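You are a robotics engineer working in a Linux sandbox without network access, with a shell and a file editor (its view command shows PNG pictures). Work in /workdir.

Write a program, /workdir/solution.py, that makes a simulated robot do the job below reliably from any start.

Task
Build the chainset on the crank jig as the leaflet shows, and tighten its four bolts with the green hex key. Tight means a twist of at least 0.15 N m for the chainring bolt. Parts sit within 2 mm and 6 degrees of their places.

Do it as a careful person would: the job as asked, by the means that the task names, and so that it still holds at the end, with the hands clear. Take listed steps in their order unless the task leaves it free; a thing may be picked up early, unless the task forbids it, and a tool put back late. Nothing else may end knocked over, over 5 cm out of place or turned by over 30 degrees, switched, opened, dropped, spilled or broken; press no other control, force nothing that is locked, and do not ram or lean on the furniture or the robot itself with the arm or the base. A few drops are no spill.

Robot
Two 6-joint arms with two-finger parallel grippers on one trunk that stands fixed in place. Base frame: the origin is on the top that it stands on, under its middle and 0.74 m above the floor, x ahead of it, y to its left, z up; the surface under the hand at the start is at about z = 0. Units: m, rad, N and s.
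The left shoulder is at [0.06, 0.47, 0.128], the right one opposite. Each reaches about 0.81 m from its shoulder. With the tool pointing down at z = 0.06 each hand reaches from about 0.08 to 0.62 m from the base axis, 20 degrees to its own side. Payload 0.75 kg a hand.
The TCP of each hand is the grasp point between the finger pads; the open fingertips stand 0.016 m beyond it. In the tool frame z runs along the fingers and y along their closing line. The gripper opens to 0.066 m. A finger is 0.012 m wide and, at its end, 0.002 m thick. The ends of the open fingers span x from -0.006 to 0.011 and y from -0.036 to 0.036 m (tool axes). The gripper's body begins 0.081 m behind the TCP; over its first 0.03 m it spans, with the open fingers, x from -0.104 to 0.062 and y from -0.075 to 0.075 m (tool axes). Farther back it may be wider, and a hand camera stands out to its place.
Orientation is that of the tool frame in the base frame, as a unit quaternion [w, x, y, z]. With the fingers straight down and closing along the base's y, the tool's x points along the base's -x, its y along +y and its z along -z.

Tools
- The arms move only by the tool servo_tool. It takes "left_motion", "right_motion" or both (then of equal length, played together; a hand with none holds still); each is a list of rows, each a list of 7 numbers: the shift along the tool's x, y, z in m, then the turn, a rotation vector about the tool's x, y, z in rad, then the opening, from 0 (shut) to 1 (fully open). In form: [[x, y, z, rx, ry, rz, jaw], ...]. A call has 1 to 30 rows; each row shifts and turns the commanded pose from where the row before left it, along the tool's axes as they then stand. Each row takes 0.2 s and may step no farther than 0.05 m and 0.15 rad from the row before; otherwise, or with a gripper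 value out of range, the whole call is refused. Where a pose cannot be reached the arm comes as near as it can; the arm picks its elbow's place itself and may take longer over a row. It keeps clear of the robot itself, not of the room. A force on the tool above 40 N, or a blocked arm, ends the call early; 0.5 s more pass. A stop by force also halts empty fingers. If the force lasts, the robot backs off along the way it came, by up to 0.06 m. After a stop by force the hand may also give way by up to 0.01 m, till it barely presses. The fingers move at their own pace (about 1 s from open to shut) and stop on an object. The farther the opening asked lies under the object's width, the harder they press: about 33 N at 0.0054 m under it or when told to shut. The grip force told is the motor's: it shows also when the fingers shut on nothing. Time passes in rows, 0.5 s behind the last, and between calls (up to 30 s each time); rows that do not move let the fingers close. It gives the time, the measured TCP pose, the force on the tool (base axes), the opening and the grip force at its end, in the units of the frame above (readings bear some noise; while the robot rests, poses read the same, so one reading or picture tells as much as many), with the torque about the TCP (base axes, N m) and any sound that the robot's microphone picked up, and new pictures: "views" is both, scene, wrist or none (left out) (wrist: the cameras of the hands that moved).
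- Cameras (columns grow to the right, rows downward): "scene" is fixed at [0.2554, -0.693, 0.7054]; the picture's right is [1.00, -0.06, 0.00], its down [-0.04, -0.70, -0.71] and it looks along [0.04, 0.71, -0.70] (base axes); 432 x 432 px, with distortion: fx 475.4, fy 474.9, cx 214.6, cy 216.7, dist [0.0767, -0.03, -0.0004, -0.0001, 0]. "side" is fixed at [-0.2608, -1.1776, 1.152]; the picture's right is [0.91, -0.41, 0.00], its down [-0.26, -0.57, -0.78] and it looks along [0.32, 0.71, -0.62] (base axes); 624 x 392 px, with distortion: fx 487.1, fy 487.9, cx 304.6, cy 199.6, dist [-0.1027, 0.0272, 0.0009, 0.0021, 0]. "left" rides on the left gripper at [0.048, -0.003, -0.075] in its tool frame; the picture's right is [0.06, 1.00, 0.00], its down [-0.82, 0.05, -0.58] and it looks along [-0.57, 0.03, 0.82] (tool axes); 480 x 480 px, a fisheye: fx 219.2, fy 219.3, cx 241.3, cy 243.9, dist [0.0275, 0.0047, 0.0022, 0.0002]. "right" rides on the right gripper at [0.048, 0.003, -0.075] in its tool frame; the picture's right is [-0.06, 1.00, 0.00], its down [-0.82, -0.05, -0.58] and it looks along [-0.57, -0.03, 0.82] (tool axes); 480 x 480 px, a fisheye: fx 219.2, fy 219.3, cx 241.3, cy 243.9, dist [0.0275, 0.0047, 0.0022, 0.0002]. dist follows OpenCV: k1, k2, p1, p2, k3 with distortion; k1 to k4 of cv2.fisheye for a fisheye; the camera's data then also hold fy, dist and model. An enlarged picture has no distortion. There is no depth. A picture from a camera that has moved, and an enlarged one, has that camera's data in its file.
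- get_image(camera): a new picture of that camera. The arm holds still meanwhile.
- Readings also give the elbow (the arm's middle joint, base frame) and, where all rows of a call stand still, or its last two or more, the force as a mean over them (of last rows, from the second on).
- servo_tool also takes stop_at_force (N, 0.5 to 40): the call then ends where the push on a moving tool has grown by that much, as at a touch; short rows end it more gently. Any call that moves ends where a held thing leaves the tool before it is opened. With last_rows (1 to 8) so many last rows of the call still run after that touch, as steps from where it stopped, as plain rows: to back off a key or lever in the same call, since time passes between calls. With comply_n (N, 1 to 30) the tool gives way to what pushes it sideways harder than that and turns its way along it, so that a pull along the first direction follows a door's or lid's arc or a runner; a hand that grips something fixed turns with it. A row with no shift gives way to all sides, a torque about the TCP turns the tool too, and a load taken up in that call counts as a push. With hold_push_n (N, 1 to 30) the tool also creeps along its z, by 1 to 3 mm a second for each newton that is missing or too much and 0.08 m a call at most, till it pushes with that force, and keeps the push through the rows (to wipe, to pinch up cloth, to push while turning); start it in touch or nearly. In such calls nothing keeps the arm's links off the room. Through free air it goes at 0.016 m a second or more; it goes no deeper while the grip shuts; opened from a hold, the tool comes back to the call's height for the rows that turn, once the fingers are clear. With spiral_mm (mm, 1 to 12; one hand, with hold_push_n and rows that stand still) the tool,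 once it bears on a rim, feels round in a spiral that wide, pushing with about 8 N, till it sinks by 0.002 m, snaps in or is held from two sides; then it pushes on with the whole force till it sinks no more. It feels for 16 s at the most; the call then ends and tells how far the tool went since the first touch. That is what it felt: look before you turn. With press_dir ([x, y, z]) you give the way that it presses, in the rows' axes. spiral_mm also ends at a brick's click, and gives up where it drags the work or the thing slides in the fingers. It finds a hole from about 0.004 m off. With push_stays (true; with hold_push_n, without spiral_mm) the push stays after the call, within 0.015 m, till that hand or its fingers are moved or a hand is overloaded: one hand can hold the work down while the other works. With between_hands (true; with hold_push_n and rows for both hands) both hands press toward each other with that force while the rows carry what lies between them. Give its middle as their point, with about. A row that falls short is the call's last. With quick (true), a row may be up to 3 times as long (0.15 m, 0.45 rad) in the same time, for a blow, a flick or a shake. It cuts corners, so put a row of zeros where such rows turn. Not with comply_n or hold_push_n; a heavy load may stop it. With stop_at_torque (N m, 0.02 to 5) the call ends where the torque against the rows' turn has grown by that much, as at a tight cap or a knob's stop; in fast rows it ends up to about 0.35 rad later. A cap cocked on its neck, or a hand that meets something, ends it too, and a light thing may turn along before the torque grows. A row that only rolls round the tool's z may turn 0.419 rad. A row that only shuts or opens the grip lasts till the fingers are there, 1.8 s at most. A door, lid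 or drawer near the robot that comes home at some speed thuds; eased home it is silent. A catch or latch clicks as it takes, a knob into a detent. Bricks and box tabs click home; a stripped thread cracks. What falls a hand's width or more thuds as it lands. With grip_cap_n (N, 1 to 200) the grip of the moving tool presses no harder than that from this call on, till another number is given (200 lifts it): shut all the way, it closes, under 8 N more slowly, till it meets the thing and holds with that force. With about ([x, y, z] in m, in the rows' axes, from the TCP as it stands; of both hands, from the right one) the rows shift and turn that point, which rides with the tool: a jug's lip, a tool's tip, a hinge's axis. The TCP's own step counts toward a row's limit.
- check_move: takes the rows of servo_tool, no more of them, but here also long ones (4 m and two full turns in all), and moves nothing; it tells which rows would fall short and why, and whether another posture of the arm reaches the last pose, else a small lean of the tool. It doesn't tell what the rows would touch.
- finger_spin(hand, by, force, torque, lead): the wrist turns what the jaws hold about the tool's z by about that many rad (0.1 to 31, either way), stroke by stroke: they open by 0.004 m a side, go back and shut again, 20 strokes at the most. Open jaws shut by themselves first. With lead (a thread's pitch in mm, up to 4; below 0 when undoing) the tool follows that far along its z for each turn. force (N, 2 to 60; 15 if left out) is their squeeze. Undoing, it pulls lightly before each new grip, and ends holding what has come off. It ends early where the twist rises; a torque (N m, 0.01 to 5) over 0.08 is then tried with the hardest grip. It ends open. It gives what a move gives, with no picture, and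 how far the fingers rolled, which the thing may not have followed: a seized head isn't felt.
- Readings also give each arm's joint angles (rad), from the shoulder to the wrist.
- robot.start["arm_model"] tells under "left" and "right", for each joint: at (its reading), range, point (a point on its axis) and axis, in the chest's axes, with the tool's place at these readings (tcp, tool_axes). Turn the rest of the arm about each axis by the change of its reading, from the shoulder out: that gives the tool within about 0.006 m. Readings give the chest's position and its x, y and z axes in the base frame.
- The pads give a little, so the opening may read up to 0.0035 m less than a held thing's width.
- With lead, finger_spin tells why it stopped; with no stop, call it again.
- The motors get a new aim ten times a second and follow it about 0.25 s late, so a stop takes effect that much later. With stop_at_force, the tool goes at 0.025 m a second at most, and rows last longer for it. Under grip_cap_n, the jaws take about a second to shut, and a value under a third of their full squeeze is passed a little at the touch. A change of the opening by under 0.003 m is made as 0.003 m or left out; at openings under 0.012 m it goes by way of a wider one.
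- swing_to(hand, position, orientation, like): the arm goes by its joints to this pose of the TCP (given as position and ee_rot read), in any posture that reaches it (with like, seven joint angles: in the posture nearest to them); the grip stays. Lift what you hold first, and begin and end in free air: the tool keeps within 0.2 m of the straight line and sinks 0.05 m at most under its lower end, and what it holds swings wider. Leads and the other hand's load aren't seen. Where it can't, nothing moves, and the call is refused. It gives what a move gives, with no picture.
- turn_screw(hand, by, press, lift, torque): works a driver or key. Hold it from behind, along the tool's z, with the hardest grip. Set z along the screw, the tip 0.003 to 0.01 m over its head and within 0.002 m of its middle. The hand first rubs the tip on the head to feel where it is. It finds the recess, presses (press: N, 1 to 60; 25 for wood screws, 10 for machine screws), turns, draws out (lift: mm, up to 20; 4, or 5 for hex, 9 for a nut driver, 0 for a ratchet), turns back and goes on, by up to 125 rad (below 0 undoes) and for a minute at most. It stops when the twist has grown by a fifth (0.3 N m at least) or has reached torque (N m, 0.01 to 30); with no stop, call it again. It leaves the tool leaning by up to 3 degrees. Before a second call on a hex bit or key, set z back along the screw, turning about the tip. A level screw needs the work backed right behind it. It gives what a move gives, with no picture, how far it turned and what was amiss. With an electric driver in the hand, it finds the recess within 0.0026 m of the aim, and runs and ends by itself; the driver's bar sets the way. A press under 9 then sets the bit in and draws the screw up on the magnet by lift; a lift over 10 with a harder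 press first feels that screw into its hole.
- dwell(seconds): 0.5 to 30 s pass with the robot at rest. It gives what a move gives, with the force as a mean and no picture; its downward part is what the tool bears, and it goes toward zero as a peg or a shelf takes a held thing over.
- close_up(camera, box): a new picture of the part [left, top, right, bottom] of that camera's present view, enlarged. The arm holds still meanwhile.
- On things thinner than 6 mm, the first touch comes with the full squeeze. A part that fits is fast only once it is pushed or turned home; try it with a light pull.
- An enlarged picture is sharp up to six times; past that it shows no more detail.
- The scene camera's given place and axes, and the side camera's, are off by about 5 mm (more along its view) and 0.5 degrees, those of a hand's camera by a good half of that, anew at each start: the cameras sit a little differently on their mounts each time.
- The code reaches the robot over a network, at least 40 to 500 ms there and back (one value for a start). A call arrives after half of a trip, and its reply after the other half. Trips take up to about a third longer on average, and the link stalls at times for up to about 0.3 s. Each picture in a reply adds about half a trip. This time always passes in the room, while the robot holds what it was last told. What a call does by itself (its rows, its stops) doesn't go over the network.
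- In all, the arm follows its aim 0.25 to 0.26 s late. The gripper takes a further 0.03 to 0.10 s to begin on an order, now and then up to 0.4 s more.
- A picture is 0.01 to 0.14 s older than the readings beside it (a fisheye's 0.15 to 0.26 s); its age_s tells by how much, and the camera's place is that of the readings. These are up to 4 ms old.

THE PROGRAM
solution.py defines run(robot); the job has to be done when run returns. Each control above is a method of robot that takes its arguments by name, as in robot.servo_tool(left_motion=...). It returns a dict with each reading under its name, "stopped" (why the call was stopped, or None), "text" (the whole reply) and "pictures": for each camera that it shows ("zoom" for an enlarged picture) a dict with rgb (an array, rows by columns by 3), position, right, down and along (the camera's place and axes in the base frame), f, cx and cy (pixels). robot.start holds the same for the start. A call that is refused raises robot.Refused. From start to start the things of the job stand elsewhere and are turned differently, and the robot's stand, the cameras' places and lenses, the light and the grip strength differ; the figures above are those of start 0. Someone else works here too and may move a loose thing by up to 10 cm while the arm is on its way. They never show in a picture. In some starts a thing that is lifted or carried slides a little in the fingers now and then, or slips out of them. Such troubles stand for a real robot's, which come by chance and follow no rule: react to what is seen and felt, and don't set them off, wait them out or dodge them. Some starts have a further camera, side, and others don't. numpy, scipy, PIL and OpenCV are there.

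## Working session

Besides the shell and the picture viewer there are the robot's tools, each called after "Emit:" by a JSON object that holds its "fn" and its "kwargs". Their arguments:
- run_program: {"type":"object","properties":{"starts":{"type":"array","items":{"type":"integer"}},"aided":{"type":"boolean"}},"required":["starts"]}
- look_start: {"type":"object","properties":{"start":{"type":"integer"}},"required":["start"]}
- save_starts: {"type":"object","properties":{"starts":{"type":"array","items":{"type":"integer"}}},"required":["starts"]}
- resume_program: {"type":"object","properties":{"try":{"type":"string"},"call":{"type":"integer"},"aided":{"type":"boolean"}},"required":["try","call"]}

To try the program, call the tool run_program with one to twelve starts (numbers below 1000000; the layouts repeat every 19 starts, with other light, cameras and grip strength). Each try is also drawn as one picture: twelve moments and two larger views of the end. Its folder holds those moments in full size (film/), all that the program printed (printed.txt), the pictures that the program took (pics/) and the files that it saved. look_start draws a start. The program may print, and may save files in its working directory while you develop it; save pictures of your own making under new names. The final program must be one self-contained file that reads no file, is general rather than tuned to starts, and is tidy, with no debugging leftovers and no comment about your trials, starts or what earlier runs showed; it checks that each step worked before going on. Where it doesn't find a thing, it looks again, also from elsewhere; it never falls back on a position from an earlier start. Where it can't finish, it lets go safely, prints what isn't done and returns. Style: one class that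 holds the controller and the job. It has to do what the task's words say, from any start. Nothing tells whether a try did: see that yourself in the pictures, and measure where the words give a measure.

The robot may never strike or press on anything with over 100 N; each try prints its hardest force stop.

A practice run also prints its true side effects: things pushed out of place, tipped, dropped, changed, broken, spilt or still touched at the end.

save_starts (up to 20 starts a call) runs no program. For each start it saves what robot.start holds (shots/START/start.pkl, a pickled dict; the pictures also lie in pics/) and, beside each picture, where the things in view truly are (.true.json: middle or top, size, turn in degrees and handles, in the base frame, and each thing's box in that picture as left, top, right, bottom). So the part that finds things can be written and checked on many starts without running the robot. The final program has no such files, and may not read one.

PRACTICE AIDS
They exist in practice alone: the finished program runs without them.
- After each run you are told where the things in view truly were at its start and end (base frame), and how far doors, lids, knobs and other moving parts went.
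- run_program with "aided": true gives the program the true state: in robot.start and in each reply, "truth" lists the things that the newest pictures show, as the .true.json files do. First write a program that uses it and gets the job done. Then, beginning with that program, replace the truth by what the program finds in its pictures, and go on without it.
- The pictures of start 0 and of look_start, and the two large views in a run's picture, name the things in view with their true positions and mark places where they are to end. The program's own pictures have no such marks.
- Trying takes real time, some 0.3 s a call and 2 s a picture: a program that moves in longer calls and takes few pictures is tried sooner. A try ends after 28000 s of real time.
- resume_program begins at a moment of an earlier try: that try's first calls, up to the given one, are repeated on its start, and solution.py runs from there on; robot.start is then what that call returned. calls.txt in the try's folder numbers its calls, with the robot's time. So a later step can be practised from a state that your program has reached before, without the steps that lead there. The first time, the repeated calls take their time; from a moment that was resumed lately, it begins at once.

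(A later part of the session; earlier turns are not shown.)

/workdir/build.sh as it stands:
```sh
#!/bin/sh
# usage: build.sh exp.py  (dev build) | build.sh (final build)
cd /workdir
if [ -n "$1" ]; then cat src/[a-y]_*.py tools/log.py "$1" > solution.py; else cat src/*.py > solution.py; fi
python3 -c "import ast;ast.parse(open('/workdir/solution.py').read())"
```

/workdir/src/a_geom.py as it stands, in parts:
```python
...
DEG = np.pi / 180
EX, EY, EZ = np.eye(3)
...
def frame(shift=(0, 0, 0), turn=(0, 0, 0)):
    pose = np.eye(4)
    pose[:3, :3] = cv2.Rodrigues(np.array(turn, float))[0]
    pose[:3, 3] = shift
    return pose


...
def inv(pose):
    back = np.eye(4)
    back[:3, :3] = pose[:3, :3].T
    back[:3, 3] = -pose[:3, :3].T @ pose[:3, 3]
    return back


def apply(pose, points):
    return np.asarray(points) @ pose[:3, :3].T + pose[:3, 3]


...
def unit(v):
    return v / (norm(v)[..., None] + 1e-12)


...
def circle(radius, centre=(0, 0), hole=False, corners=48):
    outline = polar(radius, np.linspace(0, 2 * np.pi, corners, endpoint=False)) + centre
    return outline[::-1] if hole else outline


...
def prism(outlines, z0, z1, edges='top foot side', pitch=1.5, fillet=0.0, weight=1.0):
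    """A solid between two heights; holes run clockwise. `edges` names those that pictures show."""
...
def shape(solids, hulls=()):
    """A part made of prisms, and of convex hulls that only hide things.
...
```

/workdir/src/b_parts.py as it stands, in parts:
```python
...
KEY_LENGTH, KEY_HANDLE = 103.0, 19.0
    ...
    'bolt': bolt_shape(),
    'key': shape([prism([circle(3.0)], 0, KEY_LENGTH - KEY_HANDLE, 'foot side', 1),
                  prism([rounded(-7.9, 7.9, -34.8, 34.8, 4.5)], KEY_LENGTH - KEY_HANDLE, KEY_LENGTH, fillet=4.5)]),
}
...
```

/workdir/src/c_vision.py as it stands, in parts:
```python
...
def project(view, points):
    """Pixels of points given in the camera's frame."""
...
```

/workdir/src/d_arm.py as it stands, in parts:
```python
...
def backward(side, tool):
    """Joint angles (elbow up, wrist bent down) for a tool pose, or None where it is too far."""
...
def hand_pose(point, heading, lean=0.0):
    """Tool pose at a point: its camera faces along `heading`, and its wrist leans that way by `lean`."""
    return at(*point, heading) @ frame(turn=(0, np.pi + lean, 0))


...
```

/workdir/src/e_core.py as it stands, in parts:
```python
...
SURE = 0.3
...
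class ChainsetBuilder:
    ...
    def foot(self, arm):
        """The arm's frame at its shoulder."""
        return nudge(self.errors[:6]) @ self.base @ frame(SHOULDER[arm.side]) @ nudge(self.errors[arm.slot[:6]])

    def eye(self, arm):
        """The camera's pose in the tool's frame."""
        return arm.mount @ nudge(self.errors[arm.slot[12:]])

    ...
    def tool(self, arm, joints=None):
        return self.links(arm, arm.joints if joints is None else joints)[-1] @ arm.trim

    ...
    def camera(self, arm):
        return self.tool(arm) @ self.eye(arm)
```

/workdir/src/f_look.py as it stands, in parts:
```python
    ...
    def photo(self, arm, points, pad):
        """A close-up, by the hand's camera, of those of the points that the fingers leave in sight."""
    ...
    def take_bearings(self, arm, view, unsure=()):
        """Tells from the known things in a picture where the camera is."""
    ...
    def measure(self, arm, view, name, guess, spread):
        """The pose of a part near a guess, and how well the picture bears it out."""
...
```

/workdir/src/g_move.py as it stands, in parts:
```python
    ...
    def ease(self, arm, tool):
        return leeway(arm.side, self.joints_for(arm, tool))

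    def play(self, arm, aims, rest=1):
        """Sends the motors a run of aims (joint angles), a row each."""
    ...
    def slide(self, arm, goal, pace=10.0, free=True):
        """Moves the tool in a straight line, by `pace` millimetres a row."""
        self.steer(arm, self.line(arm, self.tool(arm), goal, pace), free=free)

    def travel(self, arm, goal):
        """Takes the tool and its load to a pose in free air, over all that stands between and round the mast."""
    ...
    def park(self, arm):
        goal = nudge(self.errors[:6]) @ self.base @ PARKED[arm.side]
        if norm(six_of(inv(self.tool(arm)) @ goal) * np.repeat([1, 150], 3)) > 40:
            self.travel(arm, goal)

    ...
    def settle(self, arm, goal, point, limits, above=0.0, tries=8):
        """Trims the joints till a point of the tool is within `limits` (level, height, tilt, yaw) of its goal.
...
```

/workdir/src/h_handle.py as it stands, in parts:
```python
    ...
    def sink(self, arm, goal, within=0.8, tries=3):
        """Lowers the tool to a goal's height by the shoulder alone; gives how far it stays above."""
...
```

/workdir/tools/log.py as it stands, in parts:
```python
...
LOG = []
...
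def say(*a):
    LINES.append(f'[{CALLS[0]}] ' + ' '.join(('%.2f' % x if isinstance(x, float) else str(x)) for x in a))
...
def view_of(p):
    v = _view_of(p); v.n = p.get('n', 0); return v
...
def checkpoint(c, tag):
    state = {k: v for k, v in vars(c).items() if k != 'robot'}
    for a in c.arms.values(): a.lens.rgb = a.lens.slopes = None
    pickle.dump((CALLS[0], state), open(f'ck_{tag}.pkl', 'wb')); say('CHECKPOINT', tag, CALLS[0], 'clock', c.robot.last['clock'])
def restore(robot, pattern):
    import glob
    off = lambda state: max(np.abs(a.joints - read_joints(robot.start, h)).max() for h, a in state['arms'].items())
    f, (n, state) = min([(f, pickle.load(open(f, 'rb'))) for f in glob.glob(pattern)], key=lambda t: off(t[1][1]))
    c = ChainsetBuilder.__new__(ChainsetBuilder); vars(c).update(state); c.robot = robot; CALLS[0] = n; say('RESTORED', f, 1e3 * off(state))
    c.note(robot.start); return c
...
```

View /workdir/pics/ov.png

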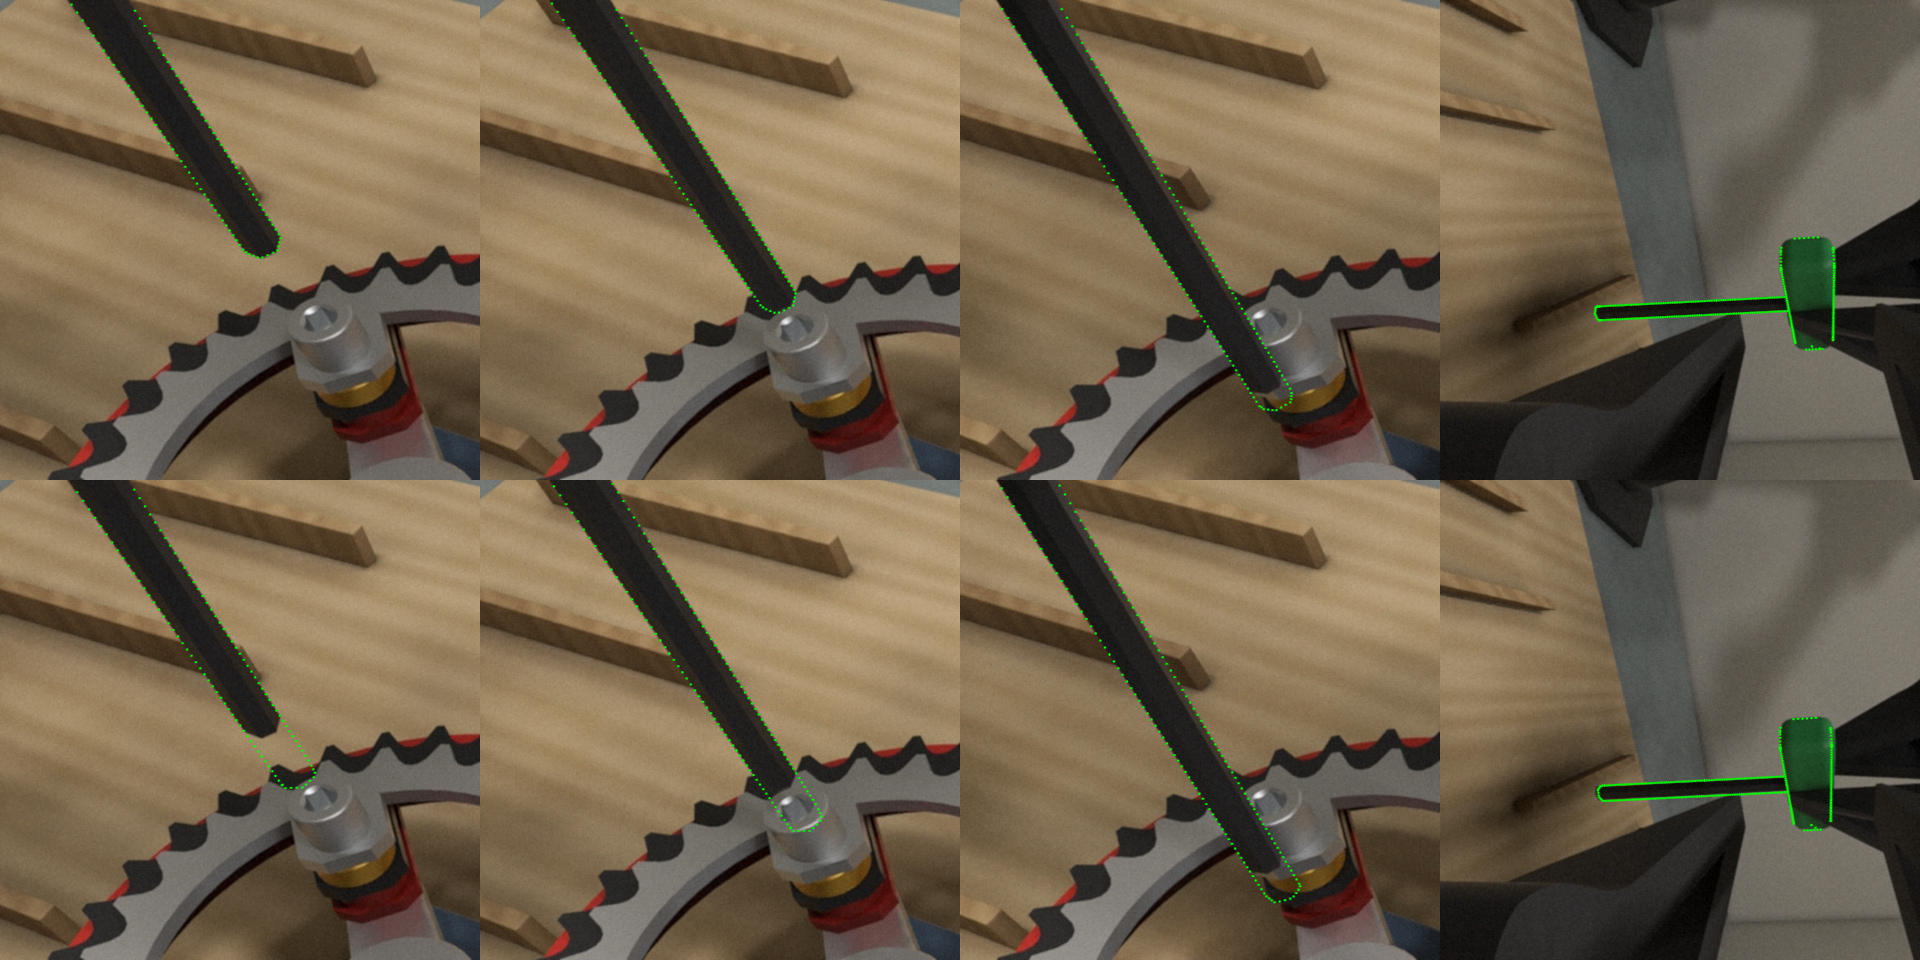

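```bash
cd /workdir && python3 - <<'E'
p='src/b_parts.py'; s=open(p).read()
s=s.replace("""shape([prism([circle(3.0)], 0, KEY_LENGTH - KEY_HANDLE, 'foot side', 1),
""","""shape([prism([circle(3.44, corners=6)], 0, 6, 'foot side', 0.25, fillet=0.2),
                  prism([circle(3.44, corners=6)], 6, KEY_LENGTH - KEY_HANDLE, 'side'),
""")
open(p,'w').write(s)
E
cat > exp.py <<'E'
def extra(r): return [l for l in r['text'].split('\n') if not l.startswith(('left_','right_','chest'))], r['stopped']
def body(robot):
    global SURE
    c=restore(robot,'/workdir/runs/016_*/ck_screw.pkl'); SURE=0.2
    L,R=c.arms['left'],c.arms['right']
    head=apply(c.places['bolt3'],(0,0,18)); head[2]=80.2
    out=head-c.foot(L)[:3,3]
    def aim(up,roll):
        t=hand_pose((0,0,0),np.arctan2(out[1],out[0])-roll); t[:3,3]=head+up*EZ-(t@L.grip)[:3,3]; return t
    def bear(): c.take_bearings(L,c.photo(L,head,60))
    def ray():
        v=c.photo(R,[head,(c.tool(L)@L.grip)[:3,3]+10*EZ],25); c.take_bearings(R,v,['bolt3'])
        k,s=c.measure(R,v,'key',c.tool(L)@L.grip,(1,1,1,.02,.02,.01))
        o,p=apply(inv(c.tool(L)),[c.camera(R)[:3,3],k[:3,3]]); return p,unit(p-o)
    rays=[]
    for roll in (1.2,0,-1.2,-2.4):
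        c.slide(L,aim(40,roll),25); bear(); rays.append(ray())
    P=[np.eye(3)-np.outer(d,d) for p,d in rays]; tip=np.linalg.solve(sum(P),sum(M@p for M,(p,d) in zip(P,rays)))
    say('TIP',tip,'was',L.grip[:3,3],[M@(p-tip) for M,(p,d) in zip(P,rays)])
    top=apply(L.grip,(0,0,95)); L.grip=frame(tip,np.cross(L.grip[:3,2],unit(top-tip)))@frame(-L.grip[:3,3])@L.grip
    def look(tag,both=False):
        bear(); key=c.tool(L)@L.grip; more=''
        if both: p,d=ray(); more=(np.eye(3)-np.outer(d,d))@(p-L.grip[:3,3])
        say(tag,key[:3,3]-head,'axis',key[:2,2]/DEG,'roll',L.joints[5],robot.last['left_contact_force'],robot.last['left_moment'],more); return key[:3,3]-head
    def roll(by,pace):
        q=backward('left',L.command); n=int(abs(by)/pace)+1; c.play(L,[q+np.eye(6)[5]*by*(k+1)/n for k in range(n)])
    for k in range(5):
        c.slide(L,aim(4,-2.4),6); look('OVER'); c.settle(L,aim(0,-2.4),L.grip[:3,3],(.5,1.5,.025,.1),above=3,tries=6); look('SET',True)
        if k==0: c.play(L,[],1); checkpoint(c,'over')
        c.sink(L,aim(-4,-2.4),.5,1); look('SUNK')
        for by in (.6,.6,-.6):
            roll(by,.08); e=look('ROLL')
            if e[2]<-2: break
        look('END',True)
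        if e[2]<-2: break
        c.sink(L,aim(5,-2.4),.5,1)
    else: return
    c.sink(L,aim(-9,-2.4),.5,1); look('DEEP',True); c.play(L,[],1); checkpoint(c,'in')
    for k in range(14):
        roll(.03,.011); m=robot.last['left_moment']; say('TURN',L.joints[5],backward('left',L.command)[5]-L.joints[5],m,L.opening,extra(robot.last)[0][1:])
        if abs(m[2])>.6: break
    look('TIGHT',True)
E
./build.sh exp.py
```

```text
(no output)
```

Emit:
{"fn": "resume_program", "kwargs": {"try": "016_start0", "call": 374}}

```text
start 0: the program ran to its end; ended at 721 s after 44 calls; force stops 0; side effects: chainset key is still touched; picture: runs/017_start0/film.png
truly, at the start (base frame, m): crank arm middle [0.458, 0.05, 0.037], turned -84.0 degrees; chain guard middle [0.402, 0.306, 0.028], turned -84.0 degrees; big chainring middle [0.457, -0.181, 0.026], turned -84.0 degrees; small chainring middle [0.241, 0.249, 0.026], turned -84.0 degrees; chainring spacer middle [0.318, -0.165, 0.023], turned -84.0 degrees; chainring spacer middle [0.322, -0.201, 0.023], turned -84.0 degrees; chainring spacer middle [0.325, -0.236, 0.023], turned -84.0 degrees; chainring spacer middle [0.329, -0.272, 0.023], turned -84.0 degrees; chainring bolt middle [0.212, -0.196, 0.006], turned -174.0 degrees; chainring bolt middle [0.4, -0.004, 0.018], turned 112.0 degrees; chainring bolt middle [0.285, -0.167, 0.018], turned 81.0 degrees; chainring bolt middle [0.413, -0.339, 0.006], turned -126.0 degrees; chainset board middle [0.359, 0.036, 0.024], turned -84.0 degrees; crank jig middle [0.289, -0.012, 0.032], turned -84.0 degrees; hex key middle [0.385, -0.309, 0.064], turned 6.0 degrees; chainset leaflet middle [0.642, 0.051, 0.133], turned -83.0 degrees
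truly, at the end (base frame, m): crank arm middle [0.288, -0.008, 0.055], turned -84.0 degrees; chain guard middle [0.281, 0.063, 0.058], turned -84.0 degrees; big chainring middle [0.281, 0.063, 0.063], turned -84.0 degrees; small chainring middle [0.281, 0.063, 0.071], turned -84.0 degrees; chainring spacer middle [0.305, 0.093, 0.066], turned 57.0 degrees; chainring spacer middle [0.252, 0.087, 0.067], turned 46.0 degrees; chainring spacer middle [0.31, 0.039, 0.066], turned 44.0 degrees; chainring bolt middle [0.212, -0.196, 0.006], turned -174.0 degrees; chainring bolt middle [0.4, -0.003, 0.018], turned 112.0 degrees; chainring bolt middle [0.285, -0.167, 0.018], turned 81.0 degrees; chainring bolt middle [0.305, 0.092, 0.071], turned -153.0 degrees; hex key middle [0.306, 0.092, 0.126], turned 23.0 degrees; crank jig middle [0.289, -0.012, 0.032], turned -84.0 degrees; chainset board middle [0.359, 0.036, 0.024], turned -84.0 degrees; chainset leaflet middle [0.642, 0.051, 0.133], turned -83.0 degrees
real 124
```

```bash
cd /workdir && grep -v "take_bear" runs/017_start0/trace.txt | cut -c1-230
```

```text
[374] RESTORED /workdir/runs/016_start0/ck_screw.pkl 0.50
[377]   match 377 measure<ray key score 0.84 n 133 strain 2.90 [-0.65  0.79  1.78  0.48  2.3   0.07]
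[380]   match 380 measure<ray key score 0.84 n 135 strain 1.44 [-0.36 -0.18  0.64  0.32  1.37  0.01]
[383]   match 383 measure<ray key score 0.84 n 135 strain 1.55 [ 0.    0.18  0.75  1.05  1.11 -0.13]
[386]   match 386 measure<ray key score 0.82 n 135 strain 2.11 [ 0.22  1.23  0.6   1.23  1.35 -0.12]
[386] TIP [ 1.45  0.63 97.8 ] was [ 0.86  1.74 99.99] [array([ 0.4 ,  0.45, -0.65]), array([-0.35,  0.03,  0.36]), array([-0.26, -0.2 ,  0.01]), array([ 0.21, -0.28,  0.28])]
[388] OVER [-1.97  0.76  4.13] axis [-0.3   0.36] roll -2.39 [1.8, -0.8, 2.2] [0.08, 0.09, -0.01] 
[389]   settle left True 1 [0.61 0.39 3.97]
[391]   match 391 measure<ray key score 0.65 n 147 strain 1.14 [ 0.82  0.03  0.01  0.05  0.66 -0.32]
[391] SET [0.76 0.36 3.9 ] axis [-0.74  0.19] roll -2.39 [1.2, -0.3, 1.2] [0.11, 0.04, -0.03] [ 0.06 -0.13  0.03]
[392] CHECKPOINT over 392 clock 692.90
[393]   sink left 1 [ 0.64 -0.23  3.18]
[394] SUNK [ 0.03 -0.36 -0.85] axis [-0.17  0.26] roll -2.39 [-2.2, 4.8, 2.2] [-0.01, -0.03, -0.03] 
[396] ROLL [-0.12 -0.33 -4.21] axis [0.83 0.68] roll -1.80 [0.4, -0.4, 0.6] [0.05, 0.03, 0.08] 
[398]   match 398 measure<ray key score 0.77 n 84 strain 0.25 [ 0.01  0.01  0.    0.24 -0.15 -0.  ]
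[398] END [-0.05 -0.31 -4.24] axis [1.   0.78] roll -1.80 [0.4, -0.4, 0.6] [0.05, 0.03, 0.08] [-0.1  -0.29  0.  ]
[399]   sink left 1 [2.75 0.61 4.26]
[401]   match 401 measure<ray key score 0.70 n 88 strain 0.46 [-0.13 -0.14  0.    0.38 -0.29 -0.02]
[401] DEEP [-0.02 -0.24 -4.49] axis [1.14 0.44] roll -1.80 [-2.7, 4.3, 4.3] [-0.02, -0.04, -0.02] [-0.1  -0.29  0.01]
[402] CHECKPOINT in 402 clock 701.50
[403] TURN -1.78 0.01 [-0.11, 0.03, 0.08] 14.90 ["left joints allow a turn about the tool's z of: [4.712, -1.222]"]
[404] TURN -1.75 0.01 [-0.01, 0.03, 0.06] 14.90 ["left joints allow a turn about the tool's z of: [4.712, -1.222]"]
[405] TURN -1.72 0.01 [-0.05, 0.03, 0.04] 14.90 ["left joints allow a turn about the tool's z of: [4.712, -1.222]"]
[406] TURN -1.69 0.01 [-0.09, -0.05, 0.06] 14.90 ["left joints allow a turn about the tool's z of: [4.712, -1.222]"]
[407] TURN -1.66 0.01 [-0.01, 0.0, 0.03] 14.90 ["left joints allow a turn about the tool's z of: [4.712, -1.396]"]
[408] TURN -1.62 0.01 [0.04, 0.04, 0.05] 14.90 ["left joints allow a turn about the tool's z of: [4.538, -1.396]"]
[409] TURN -1.59 0.01 [-0.05, -0.04, -0.01] 14.90 ["left joints allow a turn about the tool's z of: [4.538, -1.396]"]
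[410] TURN -1.57 0.01 [-0.01, -0.03, 0.03] 14.90 ["left joints allow a turn about the tool's z of: [4.538, -1.396]"]
[411] TURN -1.53 0.01 [-0.08, -0.02, 0.07] 14.90 ["left joints allow a turn about the tool's z of: [4.538, -1.396]"]
[412] TURN -1.51 0.01 [-0.11, 0.0, 0.12] 14.90 ["left joints allow a turn about the tool's z of: [4.538, -1.571]"]
[413] TURN -1.49 0.02 [-0.12, -0.05, 0.2] 14.90 ["left joints allow a turn about the tool's z of: [4.538, -1.571]"]
[414] TURN -1.46 0.02 [-0.16, -0.04, 0.22] 14.90 ["left joints allow a turn about the tool's z of: [4.363, -1.571]"]
[415] TURN -1.43 0.02 [-0.07, 0.03, 0.2] 14.90 ["left joints allow a turn about the tool's z of: [4.363, -1.571]"]
[416] TURN -1.40 0.03 [-0.06, -0.03, 0.21] 14.90 ["left joints allow a turn about the tool's z of: [4.363, -1.571]"]
[418]   match 418 measure<ray key score 0.75 n 79 strain 0.55 [ 0.25  0.24  0.    0.14 -0.47 -0.03]
[418] TIGHT [-0.29 -0.19 -4.64] axis [1.56 0.31] roll -1.40 [-1.7, 2.4, 5.5] [-0.06, -0.03, 0.21] [-0.35 -0.64  0.21]
```

```bash
cd /workdir && cp exp.py tools/exp_screw.py
cat > exp.py <<'E'
def extra(r): return [l for l in r['text'].split('\n') if not l.startswith(('left_','right_','chest','left j','clock'))], r['stopped']
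def body(robot):
    c=restore(robot,'/workdir/runs/017_*/ck_in.pkl')
    L,R=c.arms['left'],c.arms['right']; head=apply(c.places['bolt3'],(0,0,18))
    def roll(by,pace,rest=4):
        q=backward('left',L.command); n=int(abs(by)/pace)+1; c.play(L,[q+np.eye(6)[5]*by*(k+1)/n for k in range(n)],rest)
    def rep(k):
        r=robot.last; m=r['left_moment']; t=''
        if k%2==0:
            c.photo(R,[head,head+90*EZ],25); t=[(x['name'][-4:],x['yaw']) for x in LOG[-1]['r']['truth'] if x['centre'][2]>.06 and x['name'][-4:] in ('bolt',' key')]
        say('TURN %.3f lag %.1f'%(L.joints[5],1e3*(backward('left',L.command)[5]-L.joints[5])),m,L.opening,extra(r),t); return m[2]
    for k in range(24):
        roll(.06,.021)
        if rep(k)>.7: break
    for k in range(5): roll(-.04,.021); rep(k)
    print(robot.last.keys())
E
./build.sh exp.py
```

```text
(no output)
```

Emit:
{"fn": "resume_program", "kwargs": {"try": "017_start0", "call": 402, "aided": true}}

```text
start 0: the program ran to its end; ended at 747 s after 35 calls; force stops 0; side effects: chainset key is still touched; picture: runs/018_start0/film.png
truly, at the start (base frame, m): crank arm middle [0.458, 0.05, 0.037], turned -84.0 degrees; chain guard middle [0.402, 0.306, 0.028], turned -84.0 degrees; big chainring middle [0.457, -0.181, 0.026], turned -84.0 degrees; small chainring middle [0.241, 0.249, 0.026], turned -84.0 degrees; chainring spacer middle [0.318, -0.165, 0.023], turned -84.0 degrees; chainring spacer middle [0.322, -0.201, 0.023], turned -84.0 degrees; chainring spacer middle [0.325, -0.236, 0.023], turned -84.0 degrees; chainring spacer middle [0.329, -0.272, 0.023], turned -84.0 degrees; chainring bolt middle [0.212, -0.196, 0.006], turned -174.0 degrees; chainring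 bolt middle [0.4, -0.004, 0.018], turned 112.0 degrees; chainring bolt middle [0.285, -0.167, 0.018], turned 81.0 degrees; chainring bolt middle [0.413, -0.339, 0.006], turned -126.0 degrees; chainset board middle [0.359, 0.036, 0.024], turned -84.0 degrees; crank jig middle [0.289, -0.012, 0.032], turned -84.0 degrees; hex key middle [0.385, -0.309, 0.064], turned 6.0 degrees; chainset leaflet middle [0.642, 0.051, 0.133], turned -83.0 degrees
truly, at the end (base frame, m): crank arm middle [0.289, -0.008, 0.057], turned -84.0 degrees; chain guard middle [0.282, 0.063, 0.058], turned -84.0 degrees; big chainring middle [0.282, 0.063, 0.063], turned -84.0 degrees; small chainring middle [0.283, 0.064, 0.071], turned -84.0 degrees; chainring spacer middle [0.306, 0.093, 0.065], turned 57.0 degrees; chainring spacer middle [0.253, 0.087, 0.068], turned 46.0 degrees; chainring spacer middle [0.312, 0.039, 0.066], turned 44.0 degrees; chainring bolt middle [0.212, -0.196, 0.006], turned -174.0 degrees; chainring bolt middle [0.4, -0.004, 0.018], turned 112.0 degrees; chainring bolt middle [0.285, -0.167, 0.018], turned 81.0 degrees; chainring bolt middle [0.307, 0.093, 0.069], turned 175.0 degrees; hex key middle [0.307, 0.092, 0.125], turned -4.0 degrees; crank jig middle [0.289, -0.012, 0.032], turned -84.0 degrees; chainset board middle [0.359, 0.035, 0.024], turned -84.0 degrees; chainset leaflet middle [0.642, 0.051, 0.133], turned -83.0 degrees
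dict_keys(['stopped', 'text', 'clock', 'left_position', 'left_ee_rot', 'left_contact_force', 'left_mean force', 'left_moment', 'left_opening', 'left_grip_force', 'left_joint angles', 'left_elbow', 'right_position', 'right_ee_rot', 'right_contact_force', 'right_mean force', 'right_moment', 'right_opening', 'right_grip_force', 'right_joint angles', 'right_elbow', "left joints allow a turn about the tool's z of", 'chest position', 'chest axes', 'truth', 'pictures'])
real 158
```

```bash
cd /workdir && grep -v "take_bear" runs/018_start0/trace.txt | cut -c1-230
```

```text
[402] RESTORED /workdir/runs/017_start0/ck_in.pkl 12.44
[404] TURN -1.745 lag 6.8 [0.04, 0.0, 0.06] 14.90 ([], None) [('bolt', -135.0), (' key', 43.0)]
[405] TURN -1.684 lag 6.3 [0.08, 0.01, 0.06] 14.90 ([], None) 
[407] TURN -1.623 lag 5.1 [0.05, -0.01, 0.02] 14.90 ([], None) [('bolt', -143.0), (' key', 36.0)]
[408] TURN -1.564 lag 5.7 [0.08, -0.04, 0.04] 14.90 ([], None) 
[410] TURN -1.510 lag 11.8 [0.02, 0.14, 0.24] 14.90 ([], None) [('bolt', -149.0), (' key', 29.0)]
[411] TURN -1.459 lag 21.1 [0.02, 0.21, 0.21] 14.90 ([], None) 
[413] TURN -1.398 lag 20.1 [-0.05, 0.15, 0.23] 14.90 ([], None) [('bolt', -155.0), (' key', 23.0)]
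[414] TURN -1.339 lag 21.1 [0.02, 0.16, 0.22] 14.90 ([], None) 
[416] TURN -1.279 lag 20.9 [-0.03, 0.13, 0.34] 14.90 ([], None) [('bolt', -160.0), (' key', 17.0)]
[417] TURN -1.224 lag 25.3 [-0.13, 0.05, 0.37] 14.90 ([], None) 
[419] TURN -1.169 lag 30.5 [-0.04, 0.1, 0.42] 14.90 ([], None) [('bolt', -166.0), (' key', 11.0)]
[420] TURN -1.108 lag 30.0 [-0.03, 0.08, 0.49] 14.90 ([], None) 
[422] TURN -1.057 lag 38.4 [-0.01, 0.08, 0.47] 14.90 ([], None) [('bolt', -171.0), (' key', 5.0)]
[423] TURN -0.999 lag 40.4 [-0.05, 0.08, 0.51] 14.90 ([], None) 
[425] TURN -0.939 lag 41.1 [-0.09, 0.05, 0.56] 15.20 ([], None) [('bolt', -177.0), (' key', -1.0)]
[426] TURN -0.883 lag 45.1 [-0.13, 0.03, 0.64] 15.20 ([], None) 
[428] TURN -0.825 lag 46.3 [-0.13, 0.03, 0.66] 15.20 ([], None) [('bolt', 177.0), (' key', -7.0)]
[429] TURN -0.768 lag 49.7 [-0.03, 0.02, 0.71] 15.50 ([], None) 
[431] TURN -0.775 lag 16.9 [-0.05, 0.03, 0.37] 15.50 ([], None) [('bolt', 174.0), (' key', -10.0)]
[432] TURN -0.801 lag 3.0 [-0.03, 0.0, 0.11] 15.20 ([], None) 
[434] TURN -0.838 lag -0.4 [0.04, 0.03, -0.03] 14.90 ([], None) [('bolt', 174.0), (' key', -8.0)]
[435] TURN -0.873 lag -5.5 [-0.02, -0.03, -0.06] 14.90 ([], None) 
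[437] TURN -0.913 lag -5.5 [0.21, 0.01, -0.01] 14.90 ([], None) [('bolt', 175.0), (' key', -4.0)]
```

```bash
cd /workdir
ls pics runs/002_start1/pics runs/003_start0/pics | head -60
```

```text
pics:
X.pkl
all_scene.png
ba.out
m.png
m2.png
obs.pkl
ov.png
p.pkl
poses0.pkl
val.json

runs/002_start1/pics:
000_scene.pngls: cannot access 'runs/003_start0/pics': No such file or directory
```

```bash
cd /workdir && cat > exp.py <<'E'
def body(robot):
    ims=[robot.close_up(camera='side',box=b)['pictures']['zoom']['rgb'] for b in ([330,60,450,180],)]
    r=robot.swing_to(hand='right',position=[.47,-.05,.22],orientation=np.roll(Rotation.from_matrix(hand_pose((0,0,0),np.pi*.5,0)[:3,:3]).as_quat(),1).tolist())
    T=hand_pose((470,30,170),np.pi+.1,1.35)
    r=robot.swing_to(hand='right',position=(T[:3,3]/1000).tolist(),orientation=np.roll(Rotation.from_matrix(T[:3,:3]).as_quat(),1).tolist())
    P=robot.get_image(camera='right')['pictures']['right']; v=view_of(P); cv2.imwrite('full.png',np.asarray(P['rgb'])[...,::-1])
    ims=[]
    for p in ((660,140,170),(670,-30,170),(610,140,70),(620,-30,70)):
        u=project(v,apply(inv(v.read),np.array(p,float))).astype(int).tolist()
        ims.append(np.asarray(robot.close_up(camera='right',box=[max(0,u[0]-95),max(0,u[1]-95),u[0]+95,u[1]+95])['pictures']['zoom']['rgb']))
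    cv2.imwrite('leaf.png',np.vstack([np.hstack([cv2.resize(i,(720,720)) for i in ims[k:k+2]]) for k in (0,2)])[...,::-1])
E
./build.sh exp.py
```

```text
(no output)
```

Emit:
{"fn": "run_program", "kwargs": {"starts": [0]}}

```text
start 0: the program ran to its end; ended at 0 s after 2 calls; force stops 0; side effects: none; picture: runs/019_start0/film.png
truly, at the start (base frame, m): crank arm middle [0.458, 0.05, 0.037], turned -84.0 degrees; chain guard middle [0.402, 0.306, 0.028], turned -84.0 degrees; big chainring middle [0.457, -0.181, 0.026], turned -84.0 degrees; small chainring middle [0.241, 0.249, 0.026], turned -84.0 degrees; chainring spacer middle [0.318, -0.165, 0.023], turned -84.0 degrees; chainring spacer middle [0.322, -0.201, 0.023], turned -84.0 degrees; chainring spacer middle [0.325, -0.236, 0.023], turned -84.0 degrees; chainring spacer middle [0.329, -0.272, 0.023], turned -84.0 degrees; chainring bolt middle [0.212, -0.196, 0.006], turned -174.0 degrees; chainring bolt middle [0.4, -0.004, 0.018], turned 112.0 degrees; chainring bolt middle [0.285, -0.167, 0.018], turned 81.0 degrees; chainring bolt middle [0.413, -0.339, 0.006], turned -126.0 degrees; chainset board middle [0.359, 0.036, 0.024], turned -84.0 degrees; crank jig middle [0.289, -0.012, 0.032], turned -84.0 degrees; hex key middle [0.385, -0.309, 0.064], turned 6.0 degrees; chainset leaflet middle [0.642, 0.051, 0.133], turned -83.0 degrees
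truly, at the end (base frame, m): crank arm middle [0.458, 0.05, 0.037], turned -84.0 degrees; chain guard middle [0.402, 0.306, 0.028], turned -84.0 degrees; big chainring middle [0.457, -0.181, 0.026], turned -84.0 degrees; small chainring middle [0.241, 0.249, 0.026], turned -84.0 degrees; chainring spacer middle [0.318, -0.165, 0.023], turned -84.0 degrees; chainring spacer middle [0.322, -0.201, 0.023], turned -84.0 degrees; chainring spacer middle [0.325, -0.236, 0.023], turned -84.0 degrees; chainring spacer middle [0.329, -0.272, 0.023], turned -84.0 degrees; chainring bolt middle [0.212, -0.196, 0.006], turned -174.0 degrees; chainring bolt middle [0.4, -0.004, 0.018], turned 112.0 degrees; chainring bolt middle [0.285, -0.167, 0.018], turned 81.0 degrees; chainring bolt middle [0.413, -0.339, 0.006], turned -126.0 degrees; chainset board middle [0.359, 0.036, 0.024], turned -84.0 degrees; crank jig middle [0.289, -0.012, 0.032], turned -84.0 degrees; hex key middle [0.385, -0.309, 0.064], turned 6.0 degrees; chainset leaflet middle [0.642, 0.051, 0.133], turned -83.0 degrees
Traceback (most recent call last):
  File "solution.py", line 1244, in call
    r = getattr(s.robot, name)(**kw); CALLS[0] += 1
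Refused: it found no way there; nothing moved
real 1
```

View /workdir/runs/019_start0/leaf.png

```text
The path /workdir/runs/019_start0/leaf.png does not exist. Please provide a valid path.
```

```bash
cd /workdir && cat > exp.py <<'E'
def body(robot):
    c=restore(robot,'/workdir/runs/014_*/ck_spun.pkl'); L,R=c.arms['left'],c.arms['right']; c.park(L); R.jaw=66
    T=max([hand_pose((0,70,170),h*DEG,1.3) for h in range(-130,-50,10)],key=lambda T:min(.15,c.ease(R,T))-abs(T[0,2])*.05); c.travel(R,T)
    ims=[c.photo(R,p,80).rgb for p in ((-85,275,195),(85,275,195),(-85,220,80),(85,220,80))]
    cv2.imwrite('leaf.png',np.vstack([np.hstack([cv2.resize(i,(800,800),interpolation=cv2.INTER_CUBIC) for i in ims[k:k+2]]) for k in (0,2)])[...,::-1])
E
./build.sh exp.py
```

```text
(no output)
```

Emit:
{"fn": "resume_program", "kwargs": {"try": "014_start0", "call": 336}}

```text
start 0: the program ran to its end; ended at 622 s after 8 calls; force stops 0; side effects: none; picture: runs/020_start0/film.png
truly, at the start (base frame, m): crank arm middle [0.458, 0.05, 0.037], turned -84.0 degrees; chain guard middle [0.402, 0.306, 0.028], turned -84.0 degrees; big chainring middle [0.457, -0.181, 0.026], turned -84.0 degrees; small chainring middle [0.241, 0.249, 0.026], turned -84.0 degrees; chainring spacer middle [0.318, -0.165, 0.023], turned -84.0 degrees; chainring spacer middle [0.322, -0.201, 0.023], turned -84.0 degrees; chainring spacer middle [0.325, -0.236, 0.023], turned -84.0 degrees; chainring spacer middle [0.329, -0.272, 0.023], turned -84.0 degrees; chainring bolt middle [0.212, -0.196, 0.006], turned -174.0 degrees; chainring bolt middle [0.4, -0.004, 0.018], turned 112.0 degrees; chainring bolt middle [0.285, -0.167, 0.018], turned 81.0 degrees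; chainring bolt middle [0.413, -0.339, 0.006], turned -126.0 degrees; chainset board middle [0.359, 0.036, 0.024], turned -84.0 degrees; crank jig middle [0.289, -0.012, 0.032], turned -84.0 degrees; hex key middle [0.385, -0.309, 0.064], turned 6.0 degrees; chainset leaflet middle [0.642, 0.051, 0.133], turned -83.0 degrees
truly, at the end (base frame, m): crank arm middle [0.289, -0.008, 0.055], turned -84.0 degrees; chain guard middle [0.281, 0.062, 0.058], turned -84.0 degrees; big chainring middle [0.281, 0.062, 0.063], turned -84.0 degrees; small chainring middle [0.282, 0.062, 0.071], turned -84.0 degrees; chainring spacer middle [0.258, 0.033, 0.067], turned 7.0 degrees; chainring bolt middle [0.212, -0.196, 0.006], turned -174.0 degrees; chainring bolt middle [0.4, -0.003, 0.018], turned 112.0 degrees; chainring bolt middle [0.285, -0.167, 0.018], turned 81.0 degrees; chainring bolt middle [0.305, 0.092, 0.071], turned -112.0 degrees; chainset board middle [0.359, 0.036, 0.024], turned -84.0 degrees; crank jig middle [0.289, -0.012, 0.032], turned -84.0 degrees; chainset leaflet middle [0.642, 0.051, 0.133], turned -83.0 degrees; hex key middle [0.385, -0.309, 0.064], turned 6.0 degrees
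real 12
```

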